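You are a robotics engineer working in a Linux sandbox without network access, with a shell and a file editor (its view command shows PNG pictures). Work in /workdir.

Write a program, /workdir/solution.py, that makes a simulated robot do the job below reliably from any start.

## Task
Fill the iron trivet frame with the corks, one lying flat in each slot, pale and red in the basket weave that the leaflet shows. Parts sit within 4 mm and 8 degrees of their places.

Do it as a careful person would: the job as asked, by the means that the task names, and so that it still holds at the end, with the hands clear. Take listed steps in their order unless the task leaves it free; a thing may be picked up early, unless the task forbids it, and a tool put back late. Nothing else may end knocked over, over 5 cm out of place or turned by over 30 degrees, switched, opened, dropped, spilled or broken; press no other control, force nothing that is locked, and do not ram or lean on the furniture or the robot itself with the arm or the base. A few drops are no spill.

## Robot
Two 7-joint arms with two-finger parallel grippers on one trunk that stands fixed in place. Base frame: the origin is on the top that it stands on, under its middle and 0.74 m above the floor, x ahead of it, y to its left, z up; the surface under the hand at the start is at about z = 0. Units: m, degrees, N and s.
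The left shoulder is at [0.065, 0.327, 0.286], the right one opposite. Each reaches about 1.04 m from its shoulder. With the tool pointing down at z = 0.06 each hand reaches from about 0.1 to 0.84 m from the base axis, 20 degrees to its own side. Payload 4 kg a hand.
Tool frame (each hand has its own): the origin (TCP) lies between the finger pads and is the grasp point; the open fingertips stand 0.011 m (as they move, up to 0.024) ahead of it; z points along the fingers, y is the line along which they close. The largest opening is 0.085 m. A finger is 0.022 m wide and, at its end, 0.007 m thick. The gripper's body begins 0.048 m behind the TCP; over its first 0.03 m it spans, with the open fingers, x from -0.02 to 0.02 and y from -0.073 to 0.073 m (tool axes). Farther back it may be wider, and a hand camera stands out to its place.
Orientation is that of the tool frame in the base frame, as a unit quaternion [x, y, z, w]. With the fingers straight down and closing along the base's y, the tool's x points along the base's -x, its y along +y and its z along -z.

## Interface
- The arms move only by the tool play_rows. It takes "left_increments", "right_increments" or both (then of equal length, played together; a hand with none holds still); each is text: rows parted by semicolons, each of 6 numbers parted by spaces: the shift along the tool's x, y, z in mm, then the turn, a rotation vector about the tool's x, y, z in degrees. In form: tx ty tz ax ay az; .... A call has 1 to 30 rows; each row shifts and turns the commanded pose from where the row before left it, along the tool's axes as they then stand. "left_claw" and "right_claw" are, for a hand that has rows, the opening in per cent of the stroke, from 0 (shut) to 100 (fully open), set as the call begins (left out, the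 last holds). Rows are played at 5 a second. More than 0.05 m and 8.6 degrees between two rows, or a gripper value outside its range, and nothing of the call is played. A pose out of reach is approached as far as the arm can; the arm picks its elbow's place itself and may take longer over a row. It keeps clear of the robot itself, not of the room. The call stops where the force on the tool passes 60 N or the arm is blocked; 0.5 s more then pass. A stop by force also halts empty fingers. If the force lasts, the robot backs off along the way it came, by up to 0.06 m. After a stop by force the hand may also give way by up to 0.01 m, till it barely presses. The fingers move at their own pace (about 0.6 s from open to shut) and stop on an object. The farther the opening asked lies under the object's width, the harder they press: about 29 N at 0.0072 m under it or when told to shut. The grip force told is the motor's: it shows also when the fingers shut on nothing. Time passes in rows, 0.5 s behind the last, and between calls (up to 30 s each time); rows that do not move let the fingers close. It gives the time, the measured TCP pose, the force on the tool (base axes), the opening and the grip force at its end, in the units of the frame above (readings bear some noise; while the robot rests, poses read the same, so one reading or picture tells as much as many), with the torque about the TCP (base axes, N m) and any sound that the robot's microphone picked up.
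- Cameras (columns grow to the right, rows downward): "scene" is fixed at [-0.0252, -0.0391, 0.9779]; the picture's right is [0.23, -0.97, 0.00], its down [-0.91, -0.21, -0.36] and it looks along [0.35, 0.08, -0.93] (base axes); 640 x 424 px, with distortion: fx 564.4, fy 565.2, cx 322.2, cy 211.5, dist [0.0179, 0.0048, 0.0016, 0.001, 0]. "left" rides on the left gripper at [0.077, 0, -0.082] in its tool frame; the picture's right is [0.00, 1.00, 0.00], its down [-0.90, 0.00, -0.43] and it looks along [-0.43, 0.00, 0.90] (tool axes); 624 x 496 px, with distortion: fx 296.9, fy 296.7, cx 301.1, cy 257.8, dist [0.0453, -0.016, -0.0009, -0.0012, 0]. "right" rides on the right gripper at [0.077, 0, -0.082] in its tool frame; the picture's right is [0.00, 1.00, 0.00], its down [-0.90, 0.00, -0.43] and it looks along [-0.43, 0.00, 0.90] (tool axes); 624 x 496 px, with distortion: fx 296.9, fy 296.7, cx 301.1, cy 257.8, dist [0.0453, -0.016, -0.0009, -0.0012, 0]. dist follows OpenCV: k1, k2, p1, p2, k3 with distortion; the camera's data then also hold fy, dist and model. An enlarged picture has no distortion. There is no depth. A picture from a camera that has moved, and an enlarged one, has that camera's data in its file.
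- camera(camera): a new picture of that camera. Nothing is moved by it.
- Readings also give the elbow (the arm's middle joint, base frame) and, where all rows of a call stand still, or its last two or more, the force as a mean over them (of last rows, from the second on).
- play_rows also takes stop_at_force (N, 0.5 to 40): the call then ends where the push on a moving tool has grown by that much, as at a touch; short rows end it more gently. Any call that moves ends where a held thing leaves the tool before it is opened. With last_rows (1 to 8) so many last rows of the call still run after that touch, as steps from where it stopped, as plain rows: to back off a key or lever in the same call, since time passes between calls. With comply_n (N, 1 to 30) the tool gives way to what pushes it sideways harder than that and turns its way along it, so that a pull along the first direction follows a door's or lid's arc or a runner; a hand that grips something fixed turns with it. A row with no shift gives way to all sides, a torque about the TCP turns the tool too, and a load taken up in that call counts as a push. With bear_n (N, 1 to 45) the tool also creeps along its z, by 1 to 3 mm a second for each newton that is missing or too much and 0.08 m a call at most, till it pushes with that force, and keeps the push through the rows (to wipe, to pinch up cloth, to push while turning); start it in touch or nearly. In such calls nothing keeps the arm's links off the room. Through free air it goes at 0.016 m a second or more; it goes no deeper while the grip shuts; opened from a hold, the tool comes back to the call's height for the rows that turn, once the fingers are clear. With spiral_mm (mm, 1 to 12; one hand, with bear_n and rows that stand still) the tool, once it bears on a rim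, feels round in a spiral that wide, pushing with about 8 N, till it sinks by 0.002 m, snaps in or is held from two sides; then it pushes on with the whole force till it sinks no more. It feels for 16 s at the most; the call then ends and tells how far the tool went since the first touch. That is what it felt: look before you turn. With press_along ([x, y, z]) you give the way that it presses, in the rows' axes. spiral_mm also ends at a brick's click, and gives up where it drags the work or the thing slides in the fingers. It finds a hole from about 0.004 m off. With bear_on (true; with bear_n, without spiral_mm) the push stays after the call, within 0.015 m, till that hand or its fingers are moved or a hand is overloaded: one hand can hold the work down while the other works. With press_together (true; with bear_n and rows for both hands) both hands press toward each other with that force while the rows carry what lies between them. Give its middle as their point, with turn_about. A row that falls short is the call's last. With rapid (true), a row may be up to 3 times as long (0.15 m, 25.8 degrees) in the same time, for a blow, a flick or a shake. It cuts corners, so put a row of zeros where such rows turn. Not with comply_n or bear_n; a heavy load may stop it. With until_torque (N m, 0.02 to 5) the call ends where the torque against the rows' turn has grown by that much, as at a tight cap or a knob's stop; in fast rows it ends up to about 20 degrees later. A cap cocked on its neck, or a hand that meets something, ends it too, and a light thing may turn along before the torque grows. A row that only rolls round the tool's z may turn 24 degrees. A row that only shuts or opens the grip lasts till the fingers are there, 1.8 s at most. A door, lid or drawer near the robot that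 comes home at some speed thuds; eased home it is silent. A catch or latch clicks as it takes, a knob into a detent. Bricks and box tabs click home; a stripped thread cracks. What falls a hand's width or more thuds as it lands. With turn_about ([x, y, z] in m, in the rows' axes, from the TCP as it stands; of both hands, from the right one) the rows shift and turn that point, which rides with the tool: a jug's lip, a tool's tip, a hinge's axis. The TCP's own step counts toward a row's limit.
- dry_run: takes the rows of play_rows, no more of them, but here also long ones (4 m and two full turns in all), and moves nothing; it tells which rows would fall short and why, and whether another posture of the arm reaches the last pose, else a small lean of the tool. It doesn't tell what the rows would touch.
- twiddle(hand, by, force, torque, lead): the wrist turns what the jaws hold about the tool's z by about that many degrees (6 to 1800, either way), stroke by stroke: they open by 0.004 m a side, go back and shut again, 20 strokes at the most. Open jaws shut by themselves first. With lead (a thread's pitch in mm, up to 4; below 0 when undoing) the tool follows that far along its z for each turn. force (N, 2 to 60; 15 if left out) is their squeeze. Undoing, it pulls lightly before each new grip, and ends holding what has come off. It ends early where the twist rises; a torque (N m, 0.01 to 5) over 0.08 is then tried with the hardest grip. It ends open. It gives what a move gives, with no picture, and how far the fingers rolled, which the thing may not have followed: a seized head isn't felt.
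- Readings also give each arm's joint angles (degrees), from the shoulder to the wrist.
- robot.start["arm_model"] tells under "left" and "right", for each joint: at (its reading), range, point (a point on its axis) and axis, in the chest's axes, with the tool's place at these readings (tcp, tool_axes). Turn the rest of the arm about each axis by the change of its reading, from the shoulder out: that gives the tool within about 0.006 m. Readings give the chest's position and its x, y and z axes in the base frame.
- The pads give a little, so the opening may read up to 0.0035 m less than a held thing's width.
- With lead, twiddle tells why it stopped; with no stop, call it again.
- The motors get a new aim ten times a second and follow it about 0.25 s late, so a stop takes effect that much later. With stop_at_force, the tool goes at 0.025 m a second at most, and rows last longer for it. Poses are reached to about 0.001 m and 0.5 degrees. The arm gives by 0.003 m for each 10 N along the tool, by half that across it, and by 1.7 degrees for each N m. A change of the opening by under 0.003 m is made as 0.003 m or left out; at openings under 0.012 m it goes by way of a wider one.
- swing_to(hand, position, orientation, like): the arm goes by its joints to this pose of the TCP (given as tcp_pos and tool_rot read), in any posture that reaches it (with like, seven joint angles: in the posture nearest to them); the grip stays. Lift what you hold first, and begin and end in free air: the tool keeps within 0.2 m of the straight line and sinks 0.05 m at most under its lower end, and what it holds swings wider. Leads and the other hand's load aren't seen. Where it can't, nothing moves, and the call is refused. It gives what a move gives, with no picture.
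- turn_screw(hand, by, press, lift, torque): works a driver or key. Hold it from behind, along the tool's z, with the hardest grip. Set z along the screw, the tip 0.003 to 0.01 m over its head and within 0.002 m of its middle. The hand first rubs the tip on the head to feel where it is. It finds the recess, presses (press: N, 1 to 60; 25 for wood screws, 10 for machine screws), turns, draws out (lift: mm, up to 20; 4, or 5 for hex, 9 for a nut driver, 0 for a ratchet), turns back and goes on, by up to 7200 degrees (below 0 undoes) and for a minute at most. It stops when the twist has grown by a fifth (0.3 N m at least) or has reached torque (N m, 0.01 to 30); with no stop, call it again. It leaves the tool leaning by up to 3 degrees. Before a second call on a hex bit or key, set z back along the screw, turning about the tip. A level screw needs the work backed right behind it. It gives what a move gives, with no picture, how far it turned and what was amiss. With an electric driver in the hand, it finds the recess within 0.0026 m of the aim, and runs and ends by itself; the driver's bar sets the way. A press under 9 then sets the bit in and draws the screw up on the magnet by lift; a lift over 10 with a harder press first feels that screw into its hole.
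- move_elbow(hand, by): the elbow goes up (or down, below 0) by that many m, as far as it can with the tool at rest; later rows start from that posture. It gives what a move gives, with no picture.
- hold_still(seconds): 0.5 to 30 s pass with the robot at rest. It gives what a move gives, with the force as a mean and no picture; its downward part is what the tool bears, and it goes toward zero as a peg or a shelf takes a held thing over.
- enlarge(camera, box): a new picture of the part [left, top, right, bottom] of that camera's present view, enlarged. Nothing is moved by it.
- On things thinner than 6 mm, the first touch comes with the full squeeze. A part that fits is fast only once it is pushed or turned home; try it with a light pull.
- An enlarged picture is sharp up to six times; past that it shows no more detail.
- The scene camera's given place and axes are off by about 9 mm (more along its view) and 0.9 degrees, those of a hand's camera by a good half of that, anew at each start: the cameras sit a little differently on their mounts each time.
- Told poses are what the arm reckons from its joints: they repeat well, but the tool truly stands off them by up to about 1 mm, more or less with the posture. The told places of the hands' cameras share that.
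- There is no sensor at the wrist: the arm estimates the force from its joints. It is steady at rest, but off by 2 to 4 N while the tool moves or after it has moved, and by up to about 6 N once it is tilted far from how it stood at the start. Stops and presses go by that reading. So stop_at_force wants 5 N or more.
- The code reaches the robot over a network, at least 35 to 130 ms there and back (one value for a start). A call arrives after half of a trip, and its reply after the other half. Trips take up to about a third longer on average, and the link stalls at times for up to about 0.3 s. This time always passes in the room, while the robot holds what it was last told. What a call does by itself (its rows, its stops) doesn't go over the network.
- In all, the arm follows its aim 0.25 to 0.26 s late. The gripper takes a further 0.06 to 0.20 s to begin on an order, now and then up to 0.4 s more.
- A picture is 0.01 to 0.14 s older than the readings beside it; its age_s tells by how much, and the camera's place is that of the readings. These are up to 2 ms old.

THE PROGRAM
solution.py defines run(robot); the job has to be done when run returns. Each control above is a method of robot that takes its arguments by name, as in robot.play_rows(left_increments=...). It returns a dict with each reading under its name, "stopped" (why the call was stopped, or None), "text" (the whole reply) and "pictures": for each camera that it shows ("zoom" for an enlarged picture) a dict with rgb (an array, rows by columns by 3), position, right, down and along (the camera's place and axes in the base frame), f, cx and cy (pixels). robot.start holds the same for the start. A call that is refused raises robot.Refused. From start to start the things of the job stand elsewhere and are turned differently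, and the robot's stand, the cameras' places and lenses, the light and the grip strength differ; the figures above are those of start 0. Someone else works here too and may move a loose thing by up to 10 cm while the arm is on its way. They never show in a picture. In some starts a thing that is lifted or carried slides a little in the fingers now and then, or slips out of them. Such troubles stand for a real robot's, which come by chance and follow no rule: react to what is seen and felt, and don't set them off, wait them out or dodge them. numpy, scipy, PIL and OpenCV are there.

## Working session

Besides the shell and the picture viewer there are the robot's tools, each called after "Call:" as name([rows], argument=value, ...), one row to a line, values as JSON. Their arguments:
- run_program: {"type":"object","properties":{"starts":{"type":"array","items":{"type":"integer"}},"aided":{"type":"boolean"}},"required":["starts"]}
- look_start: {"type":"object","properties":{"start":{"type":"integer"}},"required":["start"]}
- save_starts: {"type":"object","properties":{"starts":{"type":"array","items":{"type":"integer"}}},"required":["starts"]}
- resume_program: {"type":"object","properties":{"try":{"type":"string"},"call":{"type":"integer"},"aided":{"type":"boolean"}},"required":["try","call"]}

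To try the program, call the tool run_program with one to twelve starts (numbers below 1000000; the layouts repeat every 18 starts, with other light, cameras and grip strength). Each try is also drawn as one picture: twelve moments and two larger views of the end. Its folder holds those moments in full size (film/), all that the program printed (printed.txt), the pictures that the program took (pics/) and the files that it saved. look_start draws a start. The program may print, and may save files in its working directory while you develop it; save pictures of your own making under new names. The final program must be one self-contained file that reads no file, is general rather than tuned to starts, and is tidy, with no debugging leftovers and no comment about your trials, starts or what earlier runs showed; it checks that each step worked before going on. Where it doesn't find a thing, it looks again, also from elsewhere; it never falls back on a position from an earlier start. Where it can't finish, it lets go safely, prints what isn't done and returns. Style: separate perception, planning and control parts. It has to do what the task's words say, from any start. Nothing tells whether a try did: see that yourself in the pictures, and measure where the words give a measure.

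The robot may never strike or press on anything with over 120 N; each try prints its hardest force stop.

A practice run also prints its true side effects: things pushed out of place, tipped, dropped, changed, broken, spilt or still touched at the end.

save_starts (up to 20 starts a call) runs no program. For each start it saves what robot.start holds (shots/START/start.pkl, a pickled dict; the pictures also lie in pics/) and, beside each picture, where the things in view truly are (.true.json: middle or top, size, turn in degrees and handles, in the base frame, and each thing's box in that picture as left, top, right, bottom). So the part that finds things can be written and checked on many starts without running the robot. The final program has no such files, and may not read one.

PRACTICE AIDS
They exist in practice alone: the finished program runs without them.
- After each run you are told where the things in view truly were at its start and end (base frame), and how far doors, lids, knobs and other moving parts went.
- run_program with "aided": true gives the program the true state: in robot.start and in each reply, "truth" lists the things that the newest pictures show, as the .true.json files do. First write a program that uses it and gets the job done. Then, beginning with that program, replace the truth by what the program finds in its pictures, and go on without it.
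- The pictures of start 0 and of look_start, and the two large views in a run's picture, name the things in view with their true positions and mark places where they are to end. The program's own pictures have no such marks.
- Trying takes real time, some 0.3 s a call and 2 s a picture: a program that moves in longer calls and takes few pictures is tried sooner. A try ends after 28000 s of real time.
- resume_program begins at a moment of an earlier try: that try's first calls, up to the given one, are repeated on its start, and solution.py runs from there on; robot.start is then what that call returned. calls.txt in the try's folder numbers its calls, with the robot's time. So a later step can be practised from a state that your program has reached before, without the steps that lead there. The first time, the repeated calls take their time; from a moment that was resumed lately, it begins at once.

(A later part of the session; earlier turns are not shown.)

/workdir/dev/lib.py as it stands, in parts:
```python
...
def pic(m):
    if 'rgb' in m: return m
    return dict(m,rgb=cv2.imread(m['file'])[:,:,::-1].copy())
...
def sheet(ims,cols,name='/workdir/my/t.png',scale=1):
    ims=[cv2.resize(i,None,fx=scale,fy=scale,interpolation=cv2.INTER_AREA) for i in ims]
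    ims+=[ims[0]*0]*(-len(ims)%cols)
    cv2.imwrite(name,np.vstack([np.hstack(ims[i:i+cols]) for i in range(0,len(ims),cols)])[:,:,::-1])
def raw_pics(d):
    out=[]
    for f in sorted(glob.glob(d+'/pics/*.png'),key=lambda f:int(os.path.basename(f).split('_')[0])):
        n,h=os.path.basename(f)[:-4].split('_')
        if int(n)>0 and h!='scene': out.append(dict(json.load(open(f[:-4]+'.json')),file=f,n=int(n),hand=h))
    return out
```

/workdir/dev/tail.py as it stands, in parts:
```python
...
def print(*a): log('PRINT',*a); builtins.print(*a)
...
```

Call:
run_program(starts=[309,310,311,312,313,314,315,316,317,320])

```text
start 309: the program ran to its end; ended at 591 s after 388 calls; force stops 0; side effects: none; picture: runs/020_start309/film.png
truly, at the start (base frame, m): iron trivet frame middle [0.325, 0.501, 0.01], turned -90.0 degrees; pale cork middle [0.191, 0.807, 0.016], turned 64.0 degrees; pale cork middle [0.334, 0.266, 0.016], turned 4.0 degrees; wine-dyed cork middle [0.166, 0.735, 0.016], turned 71.0 degrees; wine-dyed cork middle [0.303, 0.688, 0.016], turned 86.0 degrees; pale cork middle [0.284, 0.856, 0.016], turned 80.0 degrees; pale cork middle [0.254, 0.335, 0.016], turned 111.0 degrees; wine-dyed cork middle [0.216, 0.879, 0.016], turned 62.0 degrees; wine-dyed cork middle [0.234, 0.712, 0.016], turned -16.0 degrees; pale cork middle [0.259, 0.784, 0.016], turned -33.0 degrees; pale cork middle [0.27, 0.183, 0.016], turned 6.0 degrees; wine-dyed cork middle [0.198, 0.176, 0.016], turned 95.0 degrees; wine-dyed cork middle [0.342, 0.191, 0.016], turned 100.0 degrees; pale cork middle [0.262, 0.259, 0.016], turned 6.0 degrees; pale cork middle [0.352, 0.832, 0.016], turned -27.0 degrees; wine-dyed cork middle [0.191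, 0.251, 0.016], turned -9.0 degrees
truly, at the end (base frame, m): iron trivet frame middle [0.325, 0.501, 0.01], turned -90.0 degrees; pale cork middle [0.364, 0.553, 0.02], turned 0.0 degrees; pale cork middle [0.338, 0.501, 0.02], turned 179.0 degrees; wine-dyed cork middle [0.377, 0.488, 0.02], turned 90.0 degrees; wine-dyed cork middle [0.376, 0.514, 0.02], turned 90.0 degrees; pale cork middle [0.364, 0.448, 0.02], turned 0.0 degrees; pale cork middle [0.26, 0.449, 0.02], turned -179.0 degrees; wine-dyed cork middle [0.325, 0.436, 0.02], turned -90.0 degrees; wine-dyed cork middle [0.325, 0.539, 0.02], turned -90.0 degrees; pale cork middle [0.389, 0.553, 0.02], turned -180.0 degrees; pale cork middle [0.286, 0.554, 0.02], turned 180.0 degrees; wine-dyed cork middle [0.273, 0.488, 0.02], turned -91.0 degrees; wine-dyed cork middle [0.325, 0.565, 0.02], turned 90.0 degrees; pale cork middle [0.285, 0.449, 0.02], turned 180.0 degrees; pale cork middle [0.389, 0.448, 0.02], turned 0.0 degrees; wine-dyed cork middle [0.273, 0.514, 0.02], turned 90.0 degrees
Done: a cork lies flat in each slot.

start 310: the program ran to its end; ended at 581 s after 387 calls; force stops 0; side effects: none; picture: runs/020_start310/film.png
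truly, at the start (base frame, m): iron trivet frame middle [0.225, 0.061, 0.01], turned 100.0 degrees; pale cork middle [0.185, 0.313, 0.016], turned 81.0 degrees; pale cork middle [0.363, -0.223, 0.016], turned -7.0 degrees; wine-dyed cork middle [0.182, 0.237, 0.016], turned 88.0 degrees; wine-dyed cork middle [0.326, 0.232, 0.016], turned 103.0 degrees; pale cork middle [0.26, 0.386, 0.016], turned 97.0 degrees; pale cork middle [0.298, -0.141, 0.016], turned 100.0 degrees; wine-dyed cork middle [0.188, 0.389, 0.016], turned 79.0 degrees; wine-dyed cork middle [0.254, 0.234, 0.016], turned 1.0 degrees; pale cork middle [0.257, 0.31, 0.016], turned -16.0 degrees; pale cork middle [0.284, -0.293, 0.016], turned -5.0 degrees; wine-dyed cork middle [0.213, -0.286, 0.016], turned 84.0 degrees; wine-dyed cork middle [0.356, -0.299, 0.016], turned 89.0 degrees; pale cork middle [0.291, -0.217, 0.016], turned -5.0 degrees; pale cork middle [0.332, 0.383, 0.016], turned -10.0 degrees; wine-dyed cork middle [0.219, -0.211, 0.016], turned -20.0 degrees
truly, at the end (base frame, m): iron trivet frame middle [0.225, 0.061, 0.01], turned 100.0 degrees; pale cork middle [0.153, 0.102, 0.02], turned -172.0 degrees; pale cork middle [0.237, 0.063, 0.02], turned 10.0 degrees; wine-dyed cork middle [0.172, 0.065, 0.02], turned 100.0 degrees; wine-dyed cork middle [0.231, 0.023, 0.02], turned 100.0 degrees; pale cork middle [0.178, 0.105, 0.02], turned 9.0 degrees; pale cork middle [0.297, 0.021, 0.02], turned -170.0 degrees; wine-dyed cork middle [0.176, 0.039, 0.02], turned -80.0 degrees; wine-dyed cork middle [0.214, 0.125, 0.02], turned 100.0 degrees; pale cork middle [0.195, 0.002, 0.02], turned -170.0 degrees; pale cork middle [0.171, -0.001, 0.02], turned 10.0 degrees; wine-dyed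 cork middle [0.236, -0.002, 0.02], turned 100.0 degrees; wine-dyed cork middle [0.274, 0.082, 0.02], turned 100.0 degrees; pale cork middle [0.255, 0.119, 0.02], turned 10.0 degrees; pale cork middle [0.212, 0.058, 0.02], turned -169.0 degrees; wine-dyed cork middle [0.278, 0.056, 0.02], turned -80.0 degrees
Done: a cork lies flat in each slot.

start 311: the program ran to its end; ended at 583 s after 384 calls; force stops 0; side effects: none; picture: runs/020_start311/film.png
truly, at the start (base frame, m): iron trivet frame middle [0.404, 0.001, 0.01], turned -91.0 degrees; pale cork middle [0.195, 0.248, 0.016], turned 85.0 degrees; pale cork middle [0.372, -0.265, 0.016], turned -1.0 degrees; wine-dyed cork middle [0.198, 0.172, 0.016], turned 92.0 degrees; wine-dyed cork middle [0.342, 0.177, 0.016], turned 107.0 degrees; pale cork middle [0.264, 0.327, 0.016], turned 101.0 degrees; pale cork middle [0.3, -0.189, 0.016], turned 105.0 degrees; wine-dyed cork middle [0.192, 0.324, 0.016], turned 84.0 degrees; wine-dyed cork middle [0.27, 0.175, 0.016], turned 5.0 degrees; pale cork middle [0.267, 0.251, 0.016], turned -12.0 degrees; pale cork middle [0.301, -0.341, 0.016], turned 1.0 degrees; wine-dyed cork middle [0.229, -0.342, 0.016], turned 89.0 degrees; wine-dyed cork middle [0.373, -0.341, 0.016], turned 94.0 degrees; pale cork middle [0.3, -0.265, 0.016], turned 1.0 degrees; pale cork middle [0.336, 0.329, 0.016], turned -5.0 degrees; wine-dyed cork middle [0.228, -0.266, 0.016], turned -14.0 degrees
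truly, at the end (base frame, m): iron trivet frame middle [0.404, 0.001, 0.01], turned -91.0 degrees; pale cork middle [0.469, 0.051, 0.02], turned -1.0 degrees; pale cork middle [0.392, 0.001, 0.02], turned -1.0 degrees; wine-dyed cork middle [0.456, -0.013, 0.02], turned 88.0 degrees; wine-dyed cork middle [0.403, -0.038, 0.02], turned 89.0 degrees; pale cork middle [0.442, -0.052, 0.02], turned -1.0 degrees; pale cork middle [0.418, 0.001, 0.02], turned -1.0 degrees; wine-dyed cork middle [0.352, -0.011, 0.02], turned -91.0 degrees; wine-dyed cork middle [0.456, 0.012, 0.02], turned -92.0 degrees; pale cork middle [0.468, -0.052, 0.02], turned -1.0 degrees; pale cork middle [0.339, -0.049, 0.02], turned -2.0 degrees; pale cork middle [0.364, -0.051, 0.02], turned 179.0 degrees; pale cork middle [0.444, 0.052, 0.02], turned -1.0 degrees; wine-dyed cork middle [0.403, -0.063, 0.02], turned -91.0 degrees; hulled strawberry middle [0.355, -0.603, 0.021], turned -90.0 degrees; melon ball middle [0.355, -0.527, 0.017], turned -5.0 degrees
Done: a cork lies flat in each slot.

start 312: the program ran to its end; ended at 600 s after 408 calls; force stops 0; side effects: none; picture: runs/020_start312/film.png
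truly, at the start (base frame, m): iron trivet frame middle [0.324, 0.005, 0.01], turned 176.0 degrees; pale cork middle [0.18, 0.246, 0.016], turned 86.0 degrees; pale cork middle [0.349, -0.275, 0.016], turned -7.0 degrees; wine-dyed cork middle [0.184, 0.17, 0.016], turned 93.0 degrees; wine-dyed cork middle [0.328, 0.177, 0.016], turned 108.0 degrees; pale cork middle [0.249, 0.325, 0.016], turned 102.0 degrees; pale cork middle [0.285, -0.193, 0.016], turned 99.0 degrees; wine-dyed cork middle [0.177, 0.322, 0.016], turned 84.0 degrees; wine-dyed cork middle [0.256, 0.173, 0.016], turned 6.0 degrees; pale cork middle [0.252, 0.249, 0.016], turned -11.0 degrees; pale cork middle [0.27, -0.344, 0.016], turned -5.0 degrees; wine-dyed cork middle [0.199, -0.337, 0.016], turned 83.0 degrees; wine-dyed cork middle [0.342, -0.351, 0.016], turned 88.0 degrees; pale cork middle [0.278, -0.268, 0.016], turned -5.0 degrees; pale cork middle [0.32, 0.329, 0.016], turned -5.0 degrees; wine-dyed cork middle [0.206, -0.261, 0.016], turned -20.0 degrees
truly, at the end (base frame, m): iron trivet frame middle [0.324, 0.005, 0.01], turned 176.0 degrees; pale cork middle [0.371, -0.064, 0.02], turned 86.0 degrees; pale cork middle [0.277, 0.073, 0.02], turned -94.0 degrees; wine-dyed cork middle [0.307, -0.046, 0.02], turned -4.0 degrees; wine-dyed cork middle [0.26, 0.01, 0.02], turned 176.0 degrees; pale cork middle [0.269, -0.03, 0.02], turned 86.0 degrees; pale cork middle [0.373, -0.038, 0.02], turned -94.0 degrees; wine-dyed cork middle [0.341, 0.055, 0.02], turned -5.0 degrees; wine-dyed cork middle [0.363, 0.001, 0.02], turned -4.0 degrees; pale cork middle [0.267, -0.055, 0.02], turned -94.0 degrees; pale cork middle [0.38, 0.065, 0.02], turned -94.0 degrees; wine-dyed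 cork middle [0.315, 0.057, 0.02], turned -4.0 degrees; wine-dyed cork middle [0.286, 0.008, 0.02], turned 176.0 degrees; pale cork middle [0.325, 0.018, 0.02], turned 86.0 degrees; pale cork middle [0.275, 0.047, 0.02], turned -94.0 degrees; wine-dyed cork middle [0.389, 0.0, 0.02], turned 176.0 degrees
Done: a cork lies flat in each slot.

start 313: the program ran to its end; ended at 580 s after 385 calls; force stops 0; side effects: none; picture: runs/020_start313/film.png
truly, at the start (base frame, m): iron trivet frame middle [0.383, 0.119, 0.01], turned -93.0 degrees; pale cork middle [0.213, 0.387, 0.016], turned 78.0 degrees; pale cork middle [0.317, -0.171, 0.016], turned -5.0 degrees; wine-dyed cork middle [0.207, 0.311, 0.016], turned 85.0 degrees; wine-dyed cork middle [0.35, 0.299, 0.016], turned 100.0 degrees; pale cork middle [0.292, 0.456, 0.016], turned 94.0 degrees; pale cork middle [0.25, -0.091, 0.016], turned 101.0 degrees; wine-dyed cork middle [0.22, 0.463, 0.016], turned 76.0 degrees; wine-dyed cork middle [0.279, 0.305, 0.016], turned -2.0 degrees; pale cork middle [0.285, 0.381, 0.016], turned -19.0 degrees; pale cork middle [0.241, -0.243, 0.016], turned -3.0 degrees; wine-dyed cork middle [0.169, -0.239, 0.016], turned 86.0 degrees; wine-dyed cork middle [0.313, -0.247, 0.016], turned 91.0 degrees; pale cork middle [0.245, -0.167, 0.016], turned -3.0 degrees; pale cork middle [0.364, 0.45, 0.016], turned -13.0 degrees; wine-dyed cork middle [0.173, -0.163, 0.016], turned -18.0 degrees
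truly, at the end (base frame, m): iron trivet frame middle [0.383, 0.119, 0.01], turned -93.0 degrees; pale cork middle [0.322, 0.174, 0.02], turned 178.0 degrees; pale cork middle [0.42, 0.065, 0.02], turned -3.0 degrees; wine-dyed cork middle [0.332, 0.134, 0.02], turned -93.0 degrees; wine-dyed cork middle [0.382, 0.079, 0.02], turned 87.0 degrees; pale cork middle [0.316, 0.07, 0.02], turned 177.0 degrees; pale cork middle [0.451, 0.167, 0.02], turned 177.0 degrees; wine-dyed cork middle [0.331, 0.108, 0.02], turned 87.0 degrees; wine-dyed cork middle [0.386, 0.158, 0.02], turned 87.0 degrees; pale cork middle [0.343, 0.068, 0.02], turned -3.0 degrees; pale cork middle [0.445, 0.064, 0.02], turned -3.0 degrees; wine-dyed cork middle [0.38, 0.055, 0.02], turned 87.0 degrees; wine-dyed cork middle [0.436, 0.129, 0.02], turned 87.0 degrees; pale cork middle [0.396, 0.117, 0.02], turned -4.0 degrees; pale cork middle [0.37, 0.119, 0.02], turned -3.0 degrees; wine-dyed cork middle [0.435, 0.103, 0.02], turned 87.0 degrees
Done: a cork lies flat in each slot.

start 314: the program ran to its end; ended at 552 s after 383 calls; force stops 0; side effects: none; picture: runs/020_start314/film.png
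truly, at the start (base frame, m): iron trivet frame middle [0.3, 0.055, 0.01], turned -8.0 degrees; pale cork middle [0.218, 0.34, 0.016], turned 79.0 degrees; pale cork middle [0.333, -0.214, 0.016], turned -3.0 degrees; wine-dyed cork middle [0.212, 0.264, 0.016], turned 86.0 degrees; wine-dyed cork middle [0.356, 0.254, 0.016], turned 101.0 degrees; pale cork middle [0.295, 0.411, 0.016], turned 95.0 degrees; pale cork middle [0.264, -0.136, 0.016], turned 103.0 degrees; wine-dyed cork middle [0.223, 0.416, 0.016], turned 77.0 degrees; wine-dyed cork middle [0.284, 0.259, 0.016], turned -1.0 degrees; pale cork middle [0.289, 0.335, 0.016], turned -18.0 degrees; pale cork middle [0.259, -0.288, 0.016], turned -1.0 degrees; wine-dyed cork middle [0.187, -0.286, 0.016], turned 87.0 degrees; wine-dyed cork middle [0.331, -0.29, 0.016], turned 92.0 degrees; pale cork middle [0.261, -0.212, 0.016], turned -1.0 degrees; pale cork middle [0.367, 0.406, 0.016], turned -12.0 degrees; wine-dyed cork middle [0.189, -0.21, 0.016], turned -16.0 degrees
truly, at the end (base frame, m): iron trivet frame middle [0.3, 0.055, 0.01], turned -8.0 degrees; pale cork middle [0.36, 0.113, 0.02], turned -98.0 degrees; pale cork middle [0.346, 0.01, 0.02], turned 82.0 degrees; wine-dyed cork middle [0.321, 0.105, 0.02], turned -8.0 degrees; wine-dyed cork middle [0.236, 0.064, 0.02], turned -6.0 degrees; pale cork middle [0.258, 0.126, 0.02], turned -98.0 degrees; pale cork middle [0.24, -0.002, 0.02], turned 82.0 degrees; wine-dyed cork middle [0.294, 0.108, 0.02], turned 174.0 degrees; wine-dyed cork middle [0.339, 0.051, 0.02], turned -7.0 degrees; pale cork middle [0.299, 0.042, 0.02], turned -99.0 degrees; pale cork middle [0.254, 0.1, 0.02], turned 82.0 degrees; wine-dyed cork middle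 [0.365, 0.047, 0.02], turned -7.0 degrees; wine-dyed cork middle [0.281, 0.005, 0.02], turned 172.0 degrees; pale cork middle [0.343, -0.015, 0.02], turned 83.0 degrees; pale cork middle [0.356, 0.087, 0.02], turned -97.0 degrees; wine-dyed cork middle [0.306, 0.002, 0.02], turned -6.0 degrees
Done: a cork lies flat in each slot.

start 315: the program ran to its end; ended at 618 s after 388 calls; force stops 0; side effects: none; picture: runs/020_start315/film.png
truly, at the start (base frame, m): iron trivet frame middle [0.264, 0.047, 0.01], turned -6.0 degrees; pale cork middle [0.177, 0.318, 0.016], turned 81.0 degrees; pale cork middle [0.37, -0.223, 0.016], turned -6.0 degrees; wine-dyed cork middle [0.174, 0.242, 0.016], turned 88.0 degrees; wine-dyed cork middle [0.318, 0.237, 0.016], turned 103.0 degrees; pale cork middle [0.251, 0.392, 0.016], turned 97.0 degrees; pale cork middle [0.304, -0.142, 0.016], turned 101.0 degrees; wine-dyed cork middle [0.18, 0.394, 0.016], turned 79.0 degrees; wine-dyed cork middle [0.246, 0.24, 0.016], turned 1.0 degrees; pale cork middle [0.249, 0.316, 0.016], turned -16.0 degrees; pale cork middle [0.293, -0.294, 0.016], turned -4.0 degrees; wine-dyed cork middle [0.221, -0.289, 0.016], turned 85.0 degrees; wine-dyed cork middle [0.365, -0.299, 0.016], turned 90.0 degrees; pale cork middle [0.298, -0.218, 0.016], turned -4.0 degrees; pale cork middle [0.323, 0.389, 0.016], turned -10.0 degrees; wine-dyed cork middle [0.226, -0.213, 0.016], turned -19.0 degrees
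truly, at the end (base frame, m): iron trivet frame middle [0.264, 0.047, 0.01], turned -6.0 degrees; pale cork middle [0.322, 0.105, 0.02], turned -96.0 degrees; pale cork middle [0.311, 0.003, 0.02], turned 83.0 degrees; wine-dyed cork middle [0.283, 0.098, 0.02], turned -6.0 degrees; wine-dyed cork middle [0.226, 0.051, 0.02], turned -6.0 degrees; pale cork middle [0.32, 0.079, 0.02], turned -96.0 degrees; pale cork middle [0.207, -0.011, 0.02], turned 84.0 degrees; wine-dyed cork middle [0.328, 0.04, 0.02], turned 173.0 degrees; wine-dyed cork middle [0.257, 0.1, 0.02], turned 175.0 degrees; pale cork middle [0.22, 0.117, 0.02], turned 84.0 degrees; pale cork middle [0.216, 0.091, 0.02], turned 84.0 degrees; wine-dyed cork middle [0.246, -0.003, 0.02], turned 174.0 degrees; wine-dyed cork middle [0.2, 0.054, 0.02], turned -6.0 degrees; pale cork middle [0.262, 0.034, 0.02], turned 84.0 degrees; pale cork middle [0.265, 0.06, 0.02], turned -96.0 degrees; wine-dyed cork middle [0.271, -0.006, 0.02], turned -6.0 degrees
Done: a cork lies flat in each slot.

start 316: the program ran to its end; ended at 599 s after 391 calls; force stops 0; side effects: none; picture: runs/020_start316/film.png
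truly, at the start (base frame, m): iron trivet frame middle [0.33, 0.496, 0.01], turned -98.0 degrees; pale cork middle [0.169, 0.785, 0.016], turned 72.0 degrees; pale cork middle [0.355, 0.237, 0.016], turned -6.0 degrees; wine-dyed cork middle [0.155, 0.711, 0.016], turned 79.0 degrees; wine-dyed cork middle [0.296, 0.683, 0.016], turned 94.0 degrees; pale cork middle [0.255, 0.846, 0.016], turned 88.0 degrees; pale cork middle [0.288, 0.319, 0.016], turned 100.0 degrees; wine-dyed cork middle [0.184, 0.86, 0.016], turned 70.0 degrees; wine-dyed cork middle [0.225, 0.697, 0.016], turned -8.0 degrees; pale cork middle [0.24, 0.771, 0.016], turned -25.0 degrees; pale cork middle [0.277, 0.167, 0.016], turned -4.0 degrees; wine-dyed cork middle [0.205, 0.172, 0.016], turned 85.0 degrees; wine-dyed cork middle [0.349, 0.162, 0.016], turned 90.0 degrees; pale cork middle [0.283, 0.243, 0.016], turned -4.0 degrees; pale cork middle [0.325, 0.832, 0.016], turned -19.0 degrees; wine-dyed cork middle [0.211, 0.248, 0.016], turned -19.0 degrees
truly, at the end (base frame, m): iron trivet frame middle [0.33, 0.496, 0.01], turned -98.0 degrees; pale cork middle [0.375, 0.544, 0.02], turned -8.0 degrees; pale cork middle [0.344, 0.495, 0.02], turned 172.0 degrees; wine-dyed cork middle [0.322, 0.433, 0.02], turned -98.0 degrees; wine-dyed cork middle [0.339, 0.561, 0.02], turned 82.0 degrees; pale cork middle [0.401, 0.54, 0.02], turned -8.0 degrees; pale cork middle [0.26, 0.454, 0.02], turned 172.0 degrees; wine-dyed cork middle [0.383, 0.502, 0.02], turned 82.0 degrees; wine-dyed cork middle [0.335, 0.535, 0.02], turned -97.0 degrees; pale cork middle [0.388, 0.437, 0.02], turned -8.0 degrees; pale cork middle [0.299, 0.553, 0.02], turned -8.0 degrees; wine-dyed cork middle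 [0.281, 0.517, 0.02], turned -98.0 degrees; wine-dyed cork middle [0.325, 0.458, 0.02], turned 82.0 degrees; pale cork middle [0.318, 0.498, 0.02], turned -7.0 degrees; pale cork middle [0.363, 0.441, 0.02], turned -8.0 degrees; wine-dyed cork middle [0.278, 0.49, 0.02], turned -98.0 degrees
Done: a cork lies flat in each slot.

start 317: the program ran to its end; ended at 580 s after 384 calls; force stops 0; side effects: none; picture: runs/020_start317/film.png
truly, at the start (base frame, m): iron trivet frame middle [0.356, 0.04, 0.01], turned -86.0 degrees; pale cork middle [0.22, 0.349, 0.016], turned 71.0 degrees; pale cork middle [0.36, -0.207, 0.016], turned 1.0 degrees; wine-dyed cork middle [0.203, 0.275, 0.016], turned 78.0 degrees; wine-dyed cork middle [0.344, 0.244, 0.016], turned 92.0 degrees; pale cork middle [0.306, 0.408, 0.016], turned 86.0 degrees; pale cork middle [0.284, -0.135, 0.016], turned 108.0 degrees; wine-dyed cork middle [0.236, 0.423, 0.016], turned 69.0 degrees; wine-dyed cork middle [0.274, 0.259, 0.016], turned -9.0 degrees; pale cork middle [0.29, 0.333, 0.016], turned -26.0 degrees; pale cork middle [0.293, -0.287, 0.016], turned 4.0 degrees; wine-dyed cork middle [0.221, -0.291, 0.016], turned 92.0 degrees; wine-dyed cork middle [0.365, -0.283, 0.016], turned 97.0 degrees; pale cork middle [0.289, -0.211, 0.016], turned 4.0 degrees; pale cork middle [0.377, 0.392, 0.016], turned -20.0 degrees; wine-dyed cork middle [0.217, -0.215, 0.016], turned -12.0 degrees
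truly, at the end (base frame, m): iron trivet frame middle [0.356, 0.04, 0.01], turned -86.0 degrees; pale cork middle [0.288, 0.086, 0.02], turned -176.0 degrees; pale cork middle [0.399, -0.009, 0.02], turned 5.0 degrees; wine-dyed cork middle [0.304, 0.049, 0.02], turned 94.0 degrees; wine-dyed cork middle [0.407, 0.056, 0.02], turned 95.0 degrees; pale cork middle [0.296, -0.017, 0.02], turned 4.0 degrees; pale cork middle [0.424, -0.006, 0.02], turned -175.0 degrees; wine-dyed cork middle [0.352, 0.104, 0.02], turned 94.0 degrees; wine-dyed cork middle [0.306, 0.022, 0.02], turned -86.0 degrees; pale cork middle [0.321, -0.015, 0.02], turned -176.0 degrees; pale cork middle [0.417, 0.096, 0.02], turned 4.0 degrees; wine-dyed cork middle [0.361, -0.025, 0.02], turned 95.0 degrees; wine-dyed cork middle [0.359, 0.001, 0.02], turned 94.0 degrees; pale cork middle [0.391, 0.095, 0.02], turned 4.0 degrees; pale cork middle [0.343, 0.039, 0.02], turned 4.0 degrees; wine-dyed cork middle [0.409, 0.031, 0.02], turned 95.0 degrees
Done: a cork lies flat in each slot.

start 320: the program ran to its end; ended at 635 s after 391 calls; force stops 0; side effects: none; picture: runs/020_start320/film.png
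truly, at the start (base frame, m): iron trivet frame middle [0.218, 0.053, 0.01], turned 161.0 degrees; pale cork middle [0.187, 0.312, 0.016], turned 88.0 degrees; pale cork middle [0.351, -0.205, 0.016], turned 6.0 degrees; wine-dyed cork middle [0.193, 0.236, 0.016], turned 95.0 degrees; wine-dyed cork middle [0.336, 0.247, 0.016], turned 109.0 degrees; pale cork middle [0.253, 0.393, 0.016], turned 103.0 degrees; pale cork middle [0.27, -0.139, 0.016], turned 112.0 degrees; wine-dyed cork middle [0.181, 0.387, 0.016], turned 86.0 degrees; wine-dyed cork middle [0.265, 0.241, 0.016], turned 8.0 degrees; pale cork middle [0.259, 0.317, 0.016], turned -9.0 degrees; pale cork middle [0.29, -0.29, 0.016], turned 8.0 degrees; wine-dyed cork middle [0.218, -0.299, 0.016], turned 96.0 degrees; wine-dyed cork middle [0.361, -0.281, 0.016], turned 101.0 degrees; pale cork middle [0.28, -0.214, 0.016], turned 8.0 degrees; pale cork middle [0.325, 0.398, 0.016], turned -3.0 degrees; wine-dyed cork middle [0.209, -0.224, 0.016], turned -7.0 degrees
truly, at the end (base frame, m): iron trivet frame middle [0.218, 0.053, 0.01], turned 161.0 degrees; pale cork middle [0.288, 0.097, 0.02], turned -109.0 degrees; pale cork middle [0.213, 0.041, 0.02], turned 70.0 degrees; wine-dyed cork middle [0.222, 0.106, 0.02], turned -20.0 degrees; wine-dyed cork middle [0.182, 0.066, 0.02], turned 161.0 degrees; pale cork middle [0.28, 0.073, 0.02], turned -109.0 degrees; pale cork middle [0.147, 0.01, 0.02], turned 71.0 degrees; wine-dyed cork middle [0.248, 0.098, 0.02], turned 161.0 degrees; wine-dyed cork middle [0.278, 0.032, 0.02], turned 161.0 degrees; pale cork middle [0.182, 0.107, 0.02], turned 71.0 degrees; pale cork middle [0.19, 0.13, 0.02], turned -109.0 degrees; wine-dyed cork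 middle [0.157, 0.074, 0.02], turned -19.0 degrees; wine-dyed cork middle [0.213, 0.0, 0.02], turned 161.0 degrees; pale cork middle [0.254, -0.001, 0.02], turned 71.0 degrees; pale cork middle [0.222, 0.065, 0.02], turned -109.0 degrees; wine-dyed cork middle [0.188, 0.008, 0.02], turned -19.0 degrees
Done: a cork lies flat in each slot.
```

```bash
cd /workdir; wc -l solution.py; ls runs | tail -15; ls dev; sed -n 1,80p dev/lib.py
```

```text
1995 solution.py
019_start304
019_start305
019_start306
019_start307
019_start308
020_start309
020_start310
020_start311
020_start312
020_start313
020_start314
020_start315
020_start316
020_start317
020_start320
base.py
built.py
c302.pkl
cal6.pkl
cal8.pkl
doubt.py
e1.py
e2.py
e3.py
e4.py
e5.py
e6.py
e7.py
e8.py
ed.py
exp1.py
exp2.py
exp3.py
fault.py
kinds.py
lib.py
lint.py
make.py
nat.py
seatcases.pkl
seatres.pkl
sum.py
t1.py
t10.py
t11.py
t12.py
t13.py
t14.py
t15.py
t16.py
t2.py
t20.py
t21.py
t22.py
t23.py
t24.py
t25.py
t26.py
t27.py
t28.py
t29.py
t3.py
t30.py
t31.py
t32.py
t33.py
t34.py
t35.py
t36.py
t37.py
t38.py
t39.py
t4.py
t5.py
t50.py
t51.py
t52.py
t53.pkl
t53.py
t54.py
t55.py
t56.py
t57.py
t58.py
t59.py
t6.py
t60.py
t61.py
t7.py
t8.py
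t9.py
tail.py
vis0.py
import glob,pickle,os,sys,time,json,numpy as np,cv2
src=''.join(open(f).read() for f in sorted(glob.glob('/workdir/src/p*.py')))
open('/workdir/dev/built.py','w').write(src)
from built import *
np.set_printoptions(precision=2,suppress=True,linewidth=200)
def load_run(d):
    if os.path.exists(d+'/pics.pkl'): return pickle.load(open(d+'/pics.pkl','rb'))
    M=pickle.load(open(d+'/meta.pkl','rb'))
    F=sorted([f for f in glob.glob(d+'/pics/*.png') if not os.path.basename(f).startswith('000') and 'scene' not in f],key=lambda f:int(os.path.basename(f).split('_')[0]))
    if len(F)!=len(M): print('count',len(F),len(M))
    for m,f in zip(M,F): m['file']=f
    return M
def pic(m):
    if 'rgb' in m: return m
    return dict(m,rgb=cv2.imread(m['file'])[:,:,::-1].copy())
def tcorks(T): return [Cork('pale' if 'pale' in t['name'] else 'red',np.array(t['centre']),t['yaw']+90,t['tilt']-90) for t in T if 'cork' in t['name']]
def tframe(T): return [Frame(*t['centre'][:2],t['yaw']) for t in T if 'frame' in t['name']][0]
def draw(v,corks=(),frame=None,boards=(),trays=(),mask=True,gain=1.3):
    im=np.clip(v.rgb*gain,0,255).astype(np.uint8).copy()
    if mask:
        cv2.drawContours(im,cv2.findContours((v.free>0).astype(np.uint8),cv2.RETR_LIST,cv2.CHAIN_APPROX_NONE)[0],-1,(0,128,255),1)
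    def dots(P,c):
        for u in v.project(P): cv2.circle(im,tuple(int(k) for k in np.round(u*16)),8,c,-1,cv2.LINE_AA,4)
    for c in corks: dots(c.pose.to_base(cork_outline(v,c.pose).points),(0,255,255) if c.colour=='pale' else (0,255,0))
    if frame: dots(frame.pose.to_base(frame_outline(v,frame.pose).points),(255,0,255))
    for b in boards: dots(b.foot.to_base(box_points([0],np.linspace(-1,1,80)*b.half_width,[0])),(255,0,0))
    for t in trays:
        s=np.linspace(-1,1,30)*TRAY_HALF; dots(t.pose.to_base(np.r_[box_points(s,(-TRAY_HALF,TRAY_HALF),[0.01]),box_points((-TRAY_HALF,TRAY_HALF),s,[0.01])]),(255,255,0))
    return im
def sheet(ims,cols,name='/workdir/my/t.png',scale=1):
    ims=[cv2.resize(i,None,fx=scale,fy=scale,interpolation=cv2.INTER_AREA) for i in ims]
    ims+=[ims[0]*0]*(-len(ims)%cols)
    cv2.imwrite(name,np.vstack([np.hstack(ims[i:i+cols]) for i in range(0,len(ims),cols)])[:,:,::-1])
def raw_pics(d):
    out=[]
    for f in sorted(glob.glob(d+'/pics/*.png'),key=lambda f:int(os.path.basename(f).split('_')[0])):
        n,h=os.path.basename(f)[:-4].split('_')
        if int(n)>0 and h!='scene': out.append(dict(json.load(open(f[:-4]+'.json')),file=f,n=int(n),hand=h))
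    return out
```

```bash
cd /workdir; ls runs/020_start309; ls runs/020_start309/pics | tail -12; cat runs/020_start309/printed.txt | tail -30
```

```text
calls.txt
film
film.png
pics
printed.txt
solution.py
408_left.json
408_left.png
410_left.json
410_left.png
418_left.json
418_left.png
421_left.json
421_left.png
424_left.json
424_left.png
427_left.json
427_left.png
Done: a cork lies flat in each slot.
```

```bash
cd /workdir/dev; cat > t70.py <<'E'
from lib import *
ims=[]
for d in sorted(glob.glob('/workdir/runs/020_start*')):
    P=raw_pics(d)
    p=pic(P[-1]); im=p['rgb'].copy()
    im=np.clip(im*1.2,0,255).astype(np.uint8)
    cv2.putText(im,d[-3:]+' '+P[-1]['hand'],(5,25),0,0.8,(255,255,0),2)
    ims.append(im); print(d,[ (q['n'],q['hand']) for q in P[-5:]])
sheet(ims,4,scale=0.75)
E
python3 t70.py; cmp ../solution.py ../runs/020_start309/solution.py && echo same
```

```text
/workdir/runs/020_start309 [(410, 'left'), (418, 'left'), (421, 'left'), (424, 'left'), (427, 'left')]
/workdir/runs/020_start310 [(410, 'left'), (417, 'left'), (421, 'left'), (424, 'left'), (427, 'left')]
/workdir/runs/020_start311 [(409, 'right'), (417, 'right'), (420, 'right'), (423, 'right'), (426, 'right')]
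/workdir/runs/020_start312 [(435, 'right'), (442, 'right'), (445, 'right'), (448, 'right'), (451, 'right')]
/workdir/runs/020_start313 [(407, 'left'), (415, 'left'), (418, 'left'), (421, 'left'), (424, 'left')]
/workdir/runs/020_start314 [(407, 'left'), (414, 'left'), (417, 'left'), (420, 'left'), (423, 'left')]
/workdir/runs/020_start315 [(412, 'left'), (419, 'left'), (423, 'left'), (426, 'left'), (429, 'left')]
/workdir/runs/020_start316 [(414, 'left'), (421, 'left'), (424, 'left'), (427, 'left'), (431, 'left')]
/workdir/runs/020_start317 [(408, 'left'), (415, 'left'), (418, 'left'), (422, 'left'), (425, 'left')]
/workdir/runs/020_start320 [(418, 'left'), (425, 'left'), (428, 'left'), (431, 'left'), (434, 'left')]
same
```

View /workdir/my/t.png

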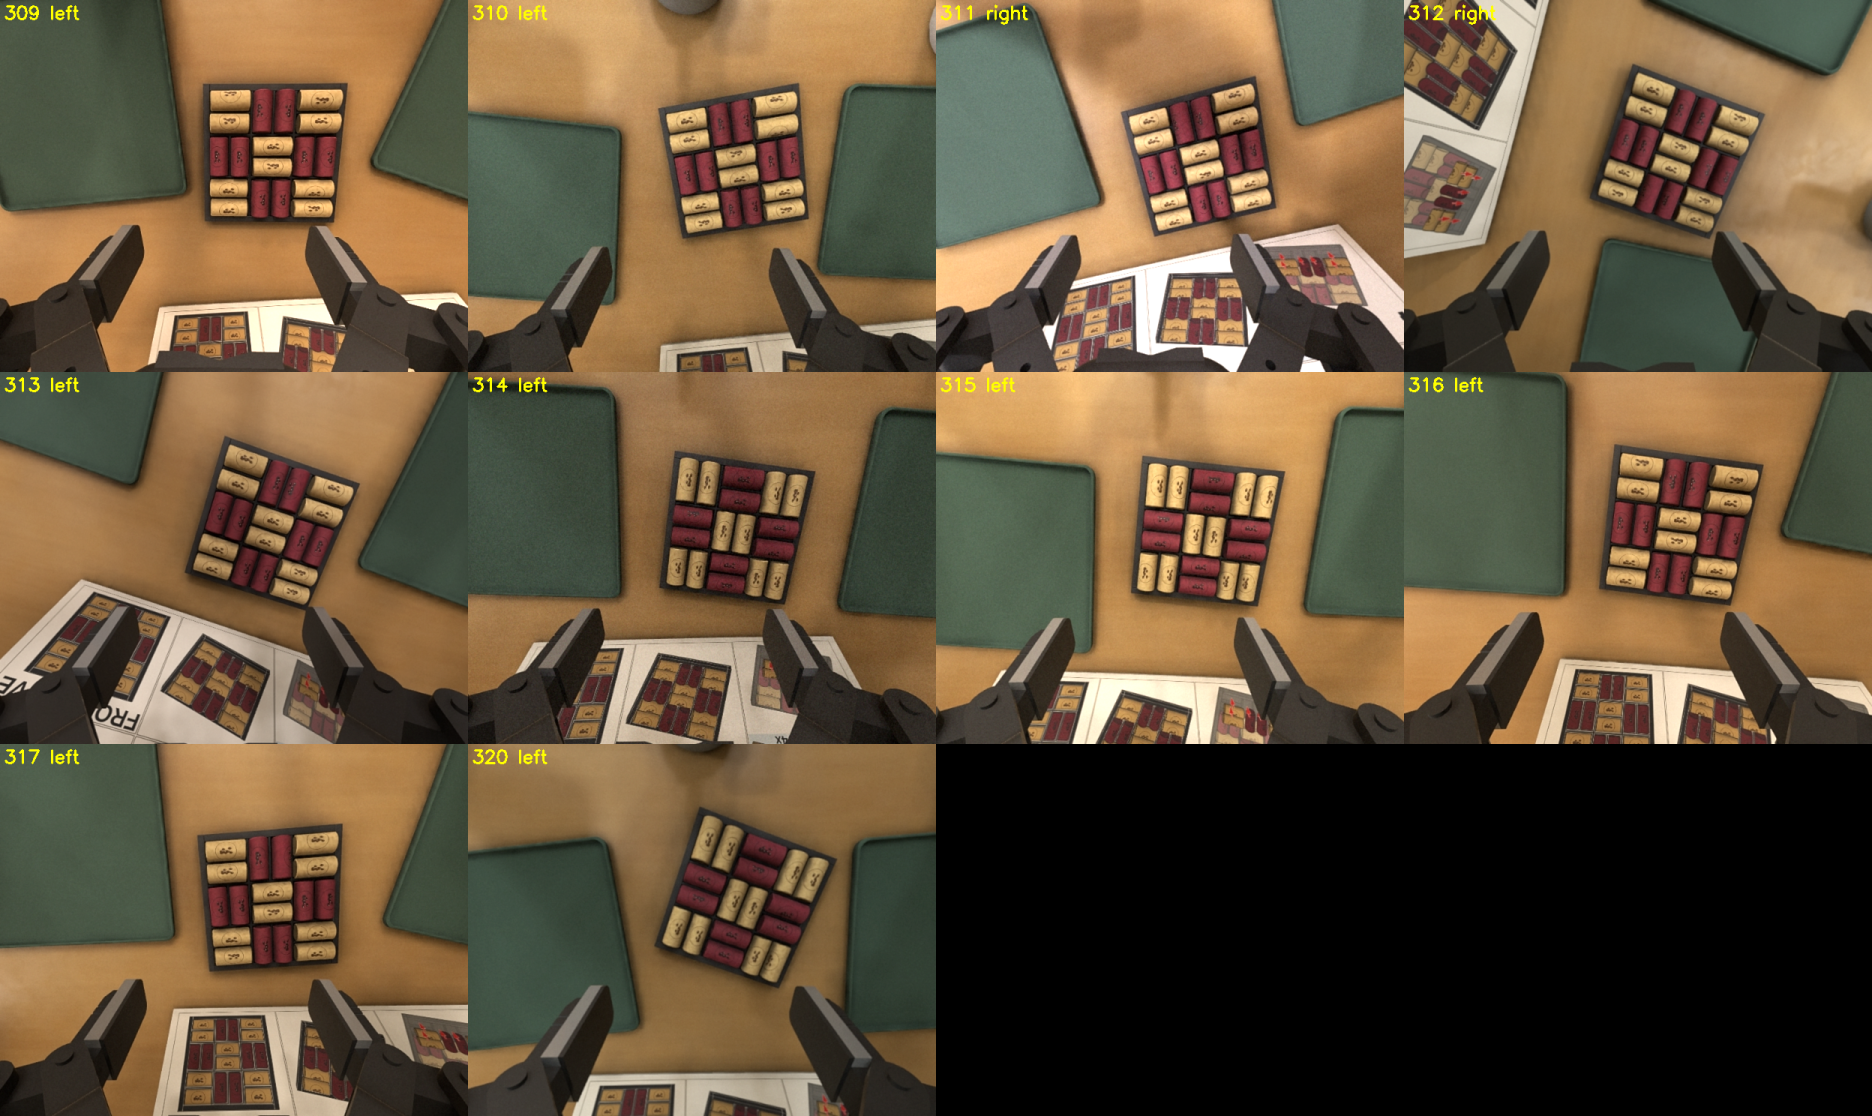

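```bash
cd /workdir; grep -n "^def \|^class \|    def " solution.py | head -170
```

```text
58:def turn(axis, degrees):
71:def wrap(degrees, period=360.0):
75:def unit(vectors):
79:def heading(vector):
83:def box_points(xs, ys, zs):
87:def fingertip_reach(opening):
93:def slot_colour(slot):
98:class Pose:
102:    def to_base(self, points):
105:    def to_local(self, points):
108:    def carrying(self, other):
112:    def inverse(self):
115:    def shifted(self, by):
118:    def gap_to(self, other):
125:class Cork:
134:    def at(cls, colour, pose):
139:    def pose(self):
143:    def axis(self):
147:    def half_height(self):
152:    def stands(self):
155:    def gap_to(self, other):
160:    def is_near(self, other, distance, angle):
164:    def overlaps(self, other):
169:    def height_at(self, points, margin):
185:class Square:
193:    def pose(self):
196:    def reach_of(self, points):
201:class Frame(Square):
204:    def seat(self, slot):
212:    def turned_toward(self, yaw):
218:class Board:
224:    def distance(self, points):
233:class World:
245:    def seated(self):
248:    def note_seated(self, slot):
255:    def slot_of(self, cork):
259:    def is_print(self, eye, point):
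264:    def add_board(self, new):
273:    def is_on_frame(self, cork):
276:    def is_on_tray(self, cork):
279:    def lies_flat(self, cork):
283:    def ground(self, points, without=None):
295:    def take_in(self, found, in_sight):
312:def tone_of(rgb):
318:class View:
321:    def __init__(self, picture, opening, mount=None, table_tone=None):
336:    def set_mount(self, mount):
341:    def project(self, points):
353:    def sample(image, pixels, border=cv2.BORDER_REPLICATE):
359:    def is_free(self, pixels):
363:    def shows(self, points):
366:    def hide(self, *point_sets):
372:    def hide_cork(self, cork):
375:    def classes(self, rgb):
388:    def leaves(self, inside, before, after):
398:    def classes_at(self, points):
401:    def _hide_gripper(self, opening, margin):
418:    def _table_tone(self):
425:class TopView:
428:    def __init__(self, view, height, cell, area=WORK_AREA):
439:def area_around(centre, half):
443:def is_in_sight(cork, views, area):
456:class Outline:
466:class Edges:
476:    def misses(self, pose):
480:    def fitting(self, pose, tolerance):
485:def trace_edges(view, outline, pose, reach, inside, masked=True):
518:def settle(misses, values, prior, spread, scale):
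530:def fit_outline(views, outline_of, pose_of, start, spread, reaches, inside, masked=True):
537:        def misses(tried):
548:def frame_outline(view, pose):
561:def fit_frame(view, guess, reaches=(0.004, 0.002, 0.001), tolerance=0.0008, ways=(0, 1)):
580:def refined(view, frame):
585:def with_weave_direction(view, frame):
603:def find_frame(view, area=WORK_AREA):
612:    def share(mask, band):
631:def calibrate_mount(views, frame):
640:    def misses(tried):
663:def cork_outline(view, pose, half=CORK_HALF):
684:def facing_side(view, cork):
692:def colour_share(view, cork):
696:def is_wood(view, cork):
703:def fit_cork(views, guess, spread, reaches, held=False):
710:    def cork_of(values):
728:def cork_guesses(top):
740:    def edges_across(direction):
745:    def mean_over(image, axes, along, across):
771:def without_overlaps(corks):
779:def moved_to_height(view, cork, height):
785:def surroundings(view, cork):
792:def is_in_work_area(view, cork):
798:def find_lying_corks(view, area, expected=()):
816:def standing_guesses(frame, slot):
824:def find_corks_in_depth(views, area, seated, guesses):
848:def refit_cork(view, cork):
854:def find_held_cork(view, expected):
869:def is_seated(views, frame, slot):
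880:def has_its_colour(views, frame, slot):
885:def is_empty(view, frame, slot):
893:def is_bare_tray(view, place):
904:def find_trays(view):
917:def find_boards(view):
981:def shoulder_of(hand):
985:def tool_pose(hand, joints):
994:def zyz_angles(matrices):
1000:def posture(hand, pose):
1033:def clears_boards(world, pose):
1038:def clears_columns(pose):
1044:def pose_cost(world, hand, pose):
1050:def approach_cost(world, hand, pose):
1058:def lowest_point(pose):
1062:def swing_routes(world, hand, joints, goal):
1079:def unflipping_route(hand, joints):
1087:def rows_through(start, way, step, turn_step):
1105:def look_pose(spot, yaw, distance, lean=15.0):
1112:def easiest(world, hand, choices):
1121:def overview_choices(spot, distance):
1125:def stereo_choices(spot, wanted_yaw):
1135:def calibration_choices(frame):
1148:def search_spots(world):
1159:class Hold:
1200:class Grip:
1210:    def kind(self):
1216:class Load:
1223:    def seen_from(self, tool):
1226:    def level_attitudes(self):
1236:def usual_load(colour):
1241:def hand_at(cork, turned, lean, offset):
1248:def finger_clearance(world, pose, width, opening, without=None):
1261:def lean_cost(lean):
1265:def best_grip(world, hand, joints, cork):
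1290:def place_poses(world, hand, target, load, joints=None):
1302:def release_pose(world, aim, cork, seat):
1310:def feeling_pose(axes, seat):
1318:def carry_height(world, cork):
1324:def level_ways(world, hand, start, goal, offset):
1340:def resting_places(world, hand, joints, load):
1358:def caught_slot(world, cork):
1369:def doubtful_slots(world):
1382:def feeling_choices(seat):
1391:def next_transfer(world, postures, working_hand):
1425:class Setback(Exception):
1429:class Arm:
1432:    def __init__(self, robot, hand, world):
1440:    def reading(self, name):
1444:    def pose(self):
1449:    def joints(self):
1452:    def holds(self, hold):
1455:    def _call(self, control, **arguments):
1464:    def _check_arrival(self, goal):
1473:    def move(self, *way, step=0.04, opening=None, guarded=False):
1484:    def set_opening(self, opening):
1487:    def rise_to(self, height):
1493:    def lower_to(self, goal):
1502:    def comes_down_to(self, goal, opening):
1511:    def let_go(self):
1515:    def can_follow(self, way):
1522:    def travel(self, goal):
1541:    def _swing(self, pose, joints):
1551:    def look(self):
1555:    def look_from(self, pose):
1562:class Team:
1565:    def __init__(self, robot, world):
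1571:    def park(self, arm):
1580:    def use(self, hand):
1588:    def use_for(self, choices):
1600:class Observer:
1603:    def __init__(self, team, world):
1607:    def survey(self):
1622:    def calibrate(self, arm):
```

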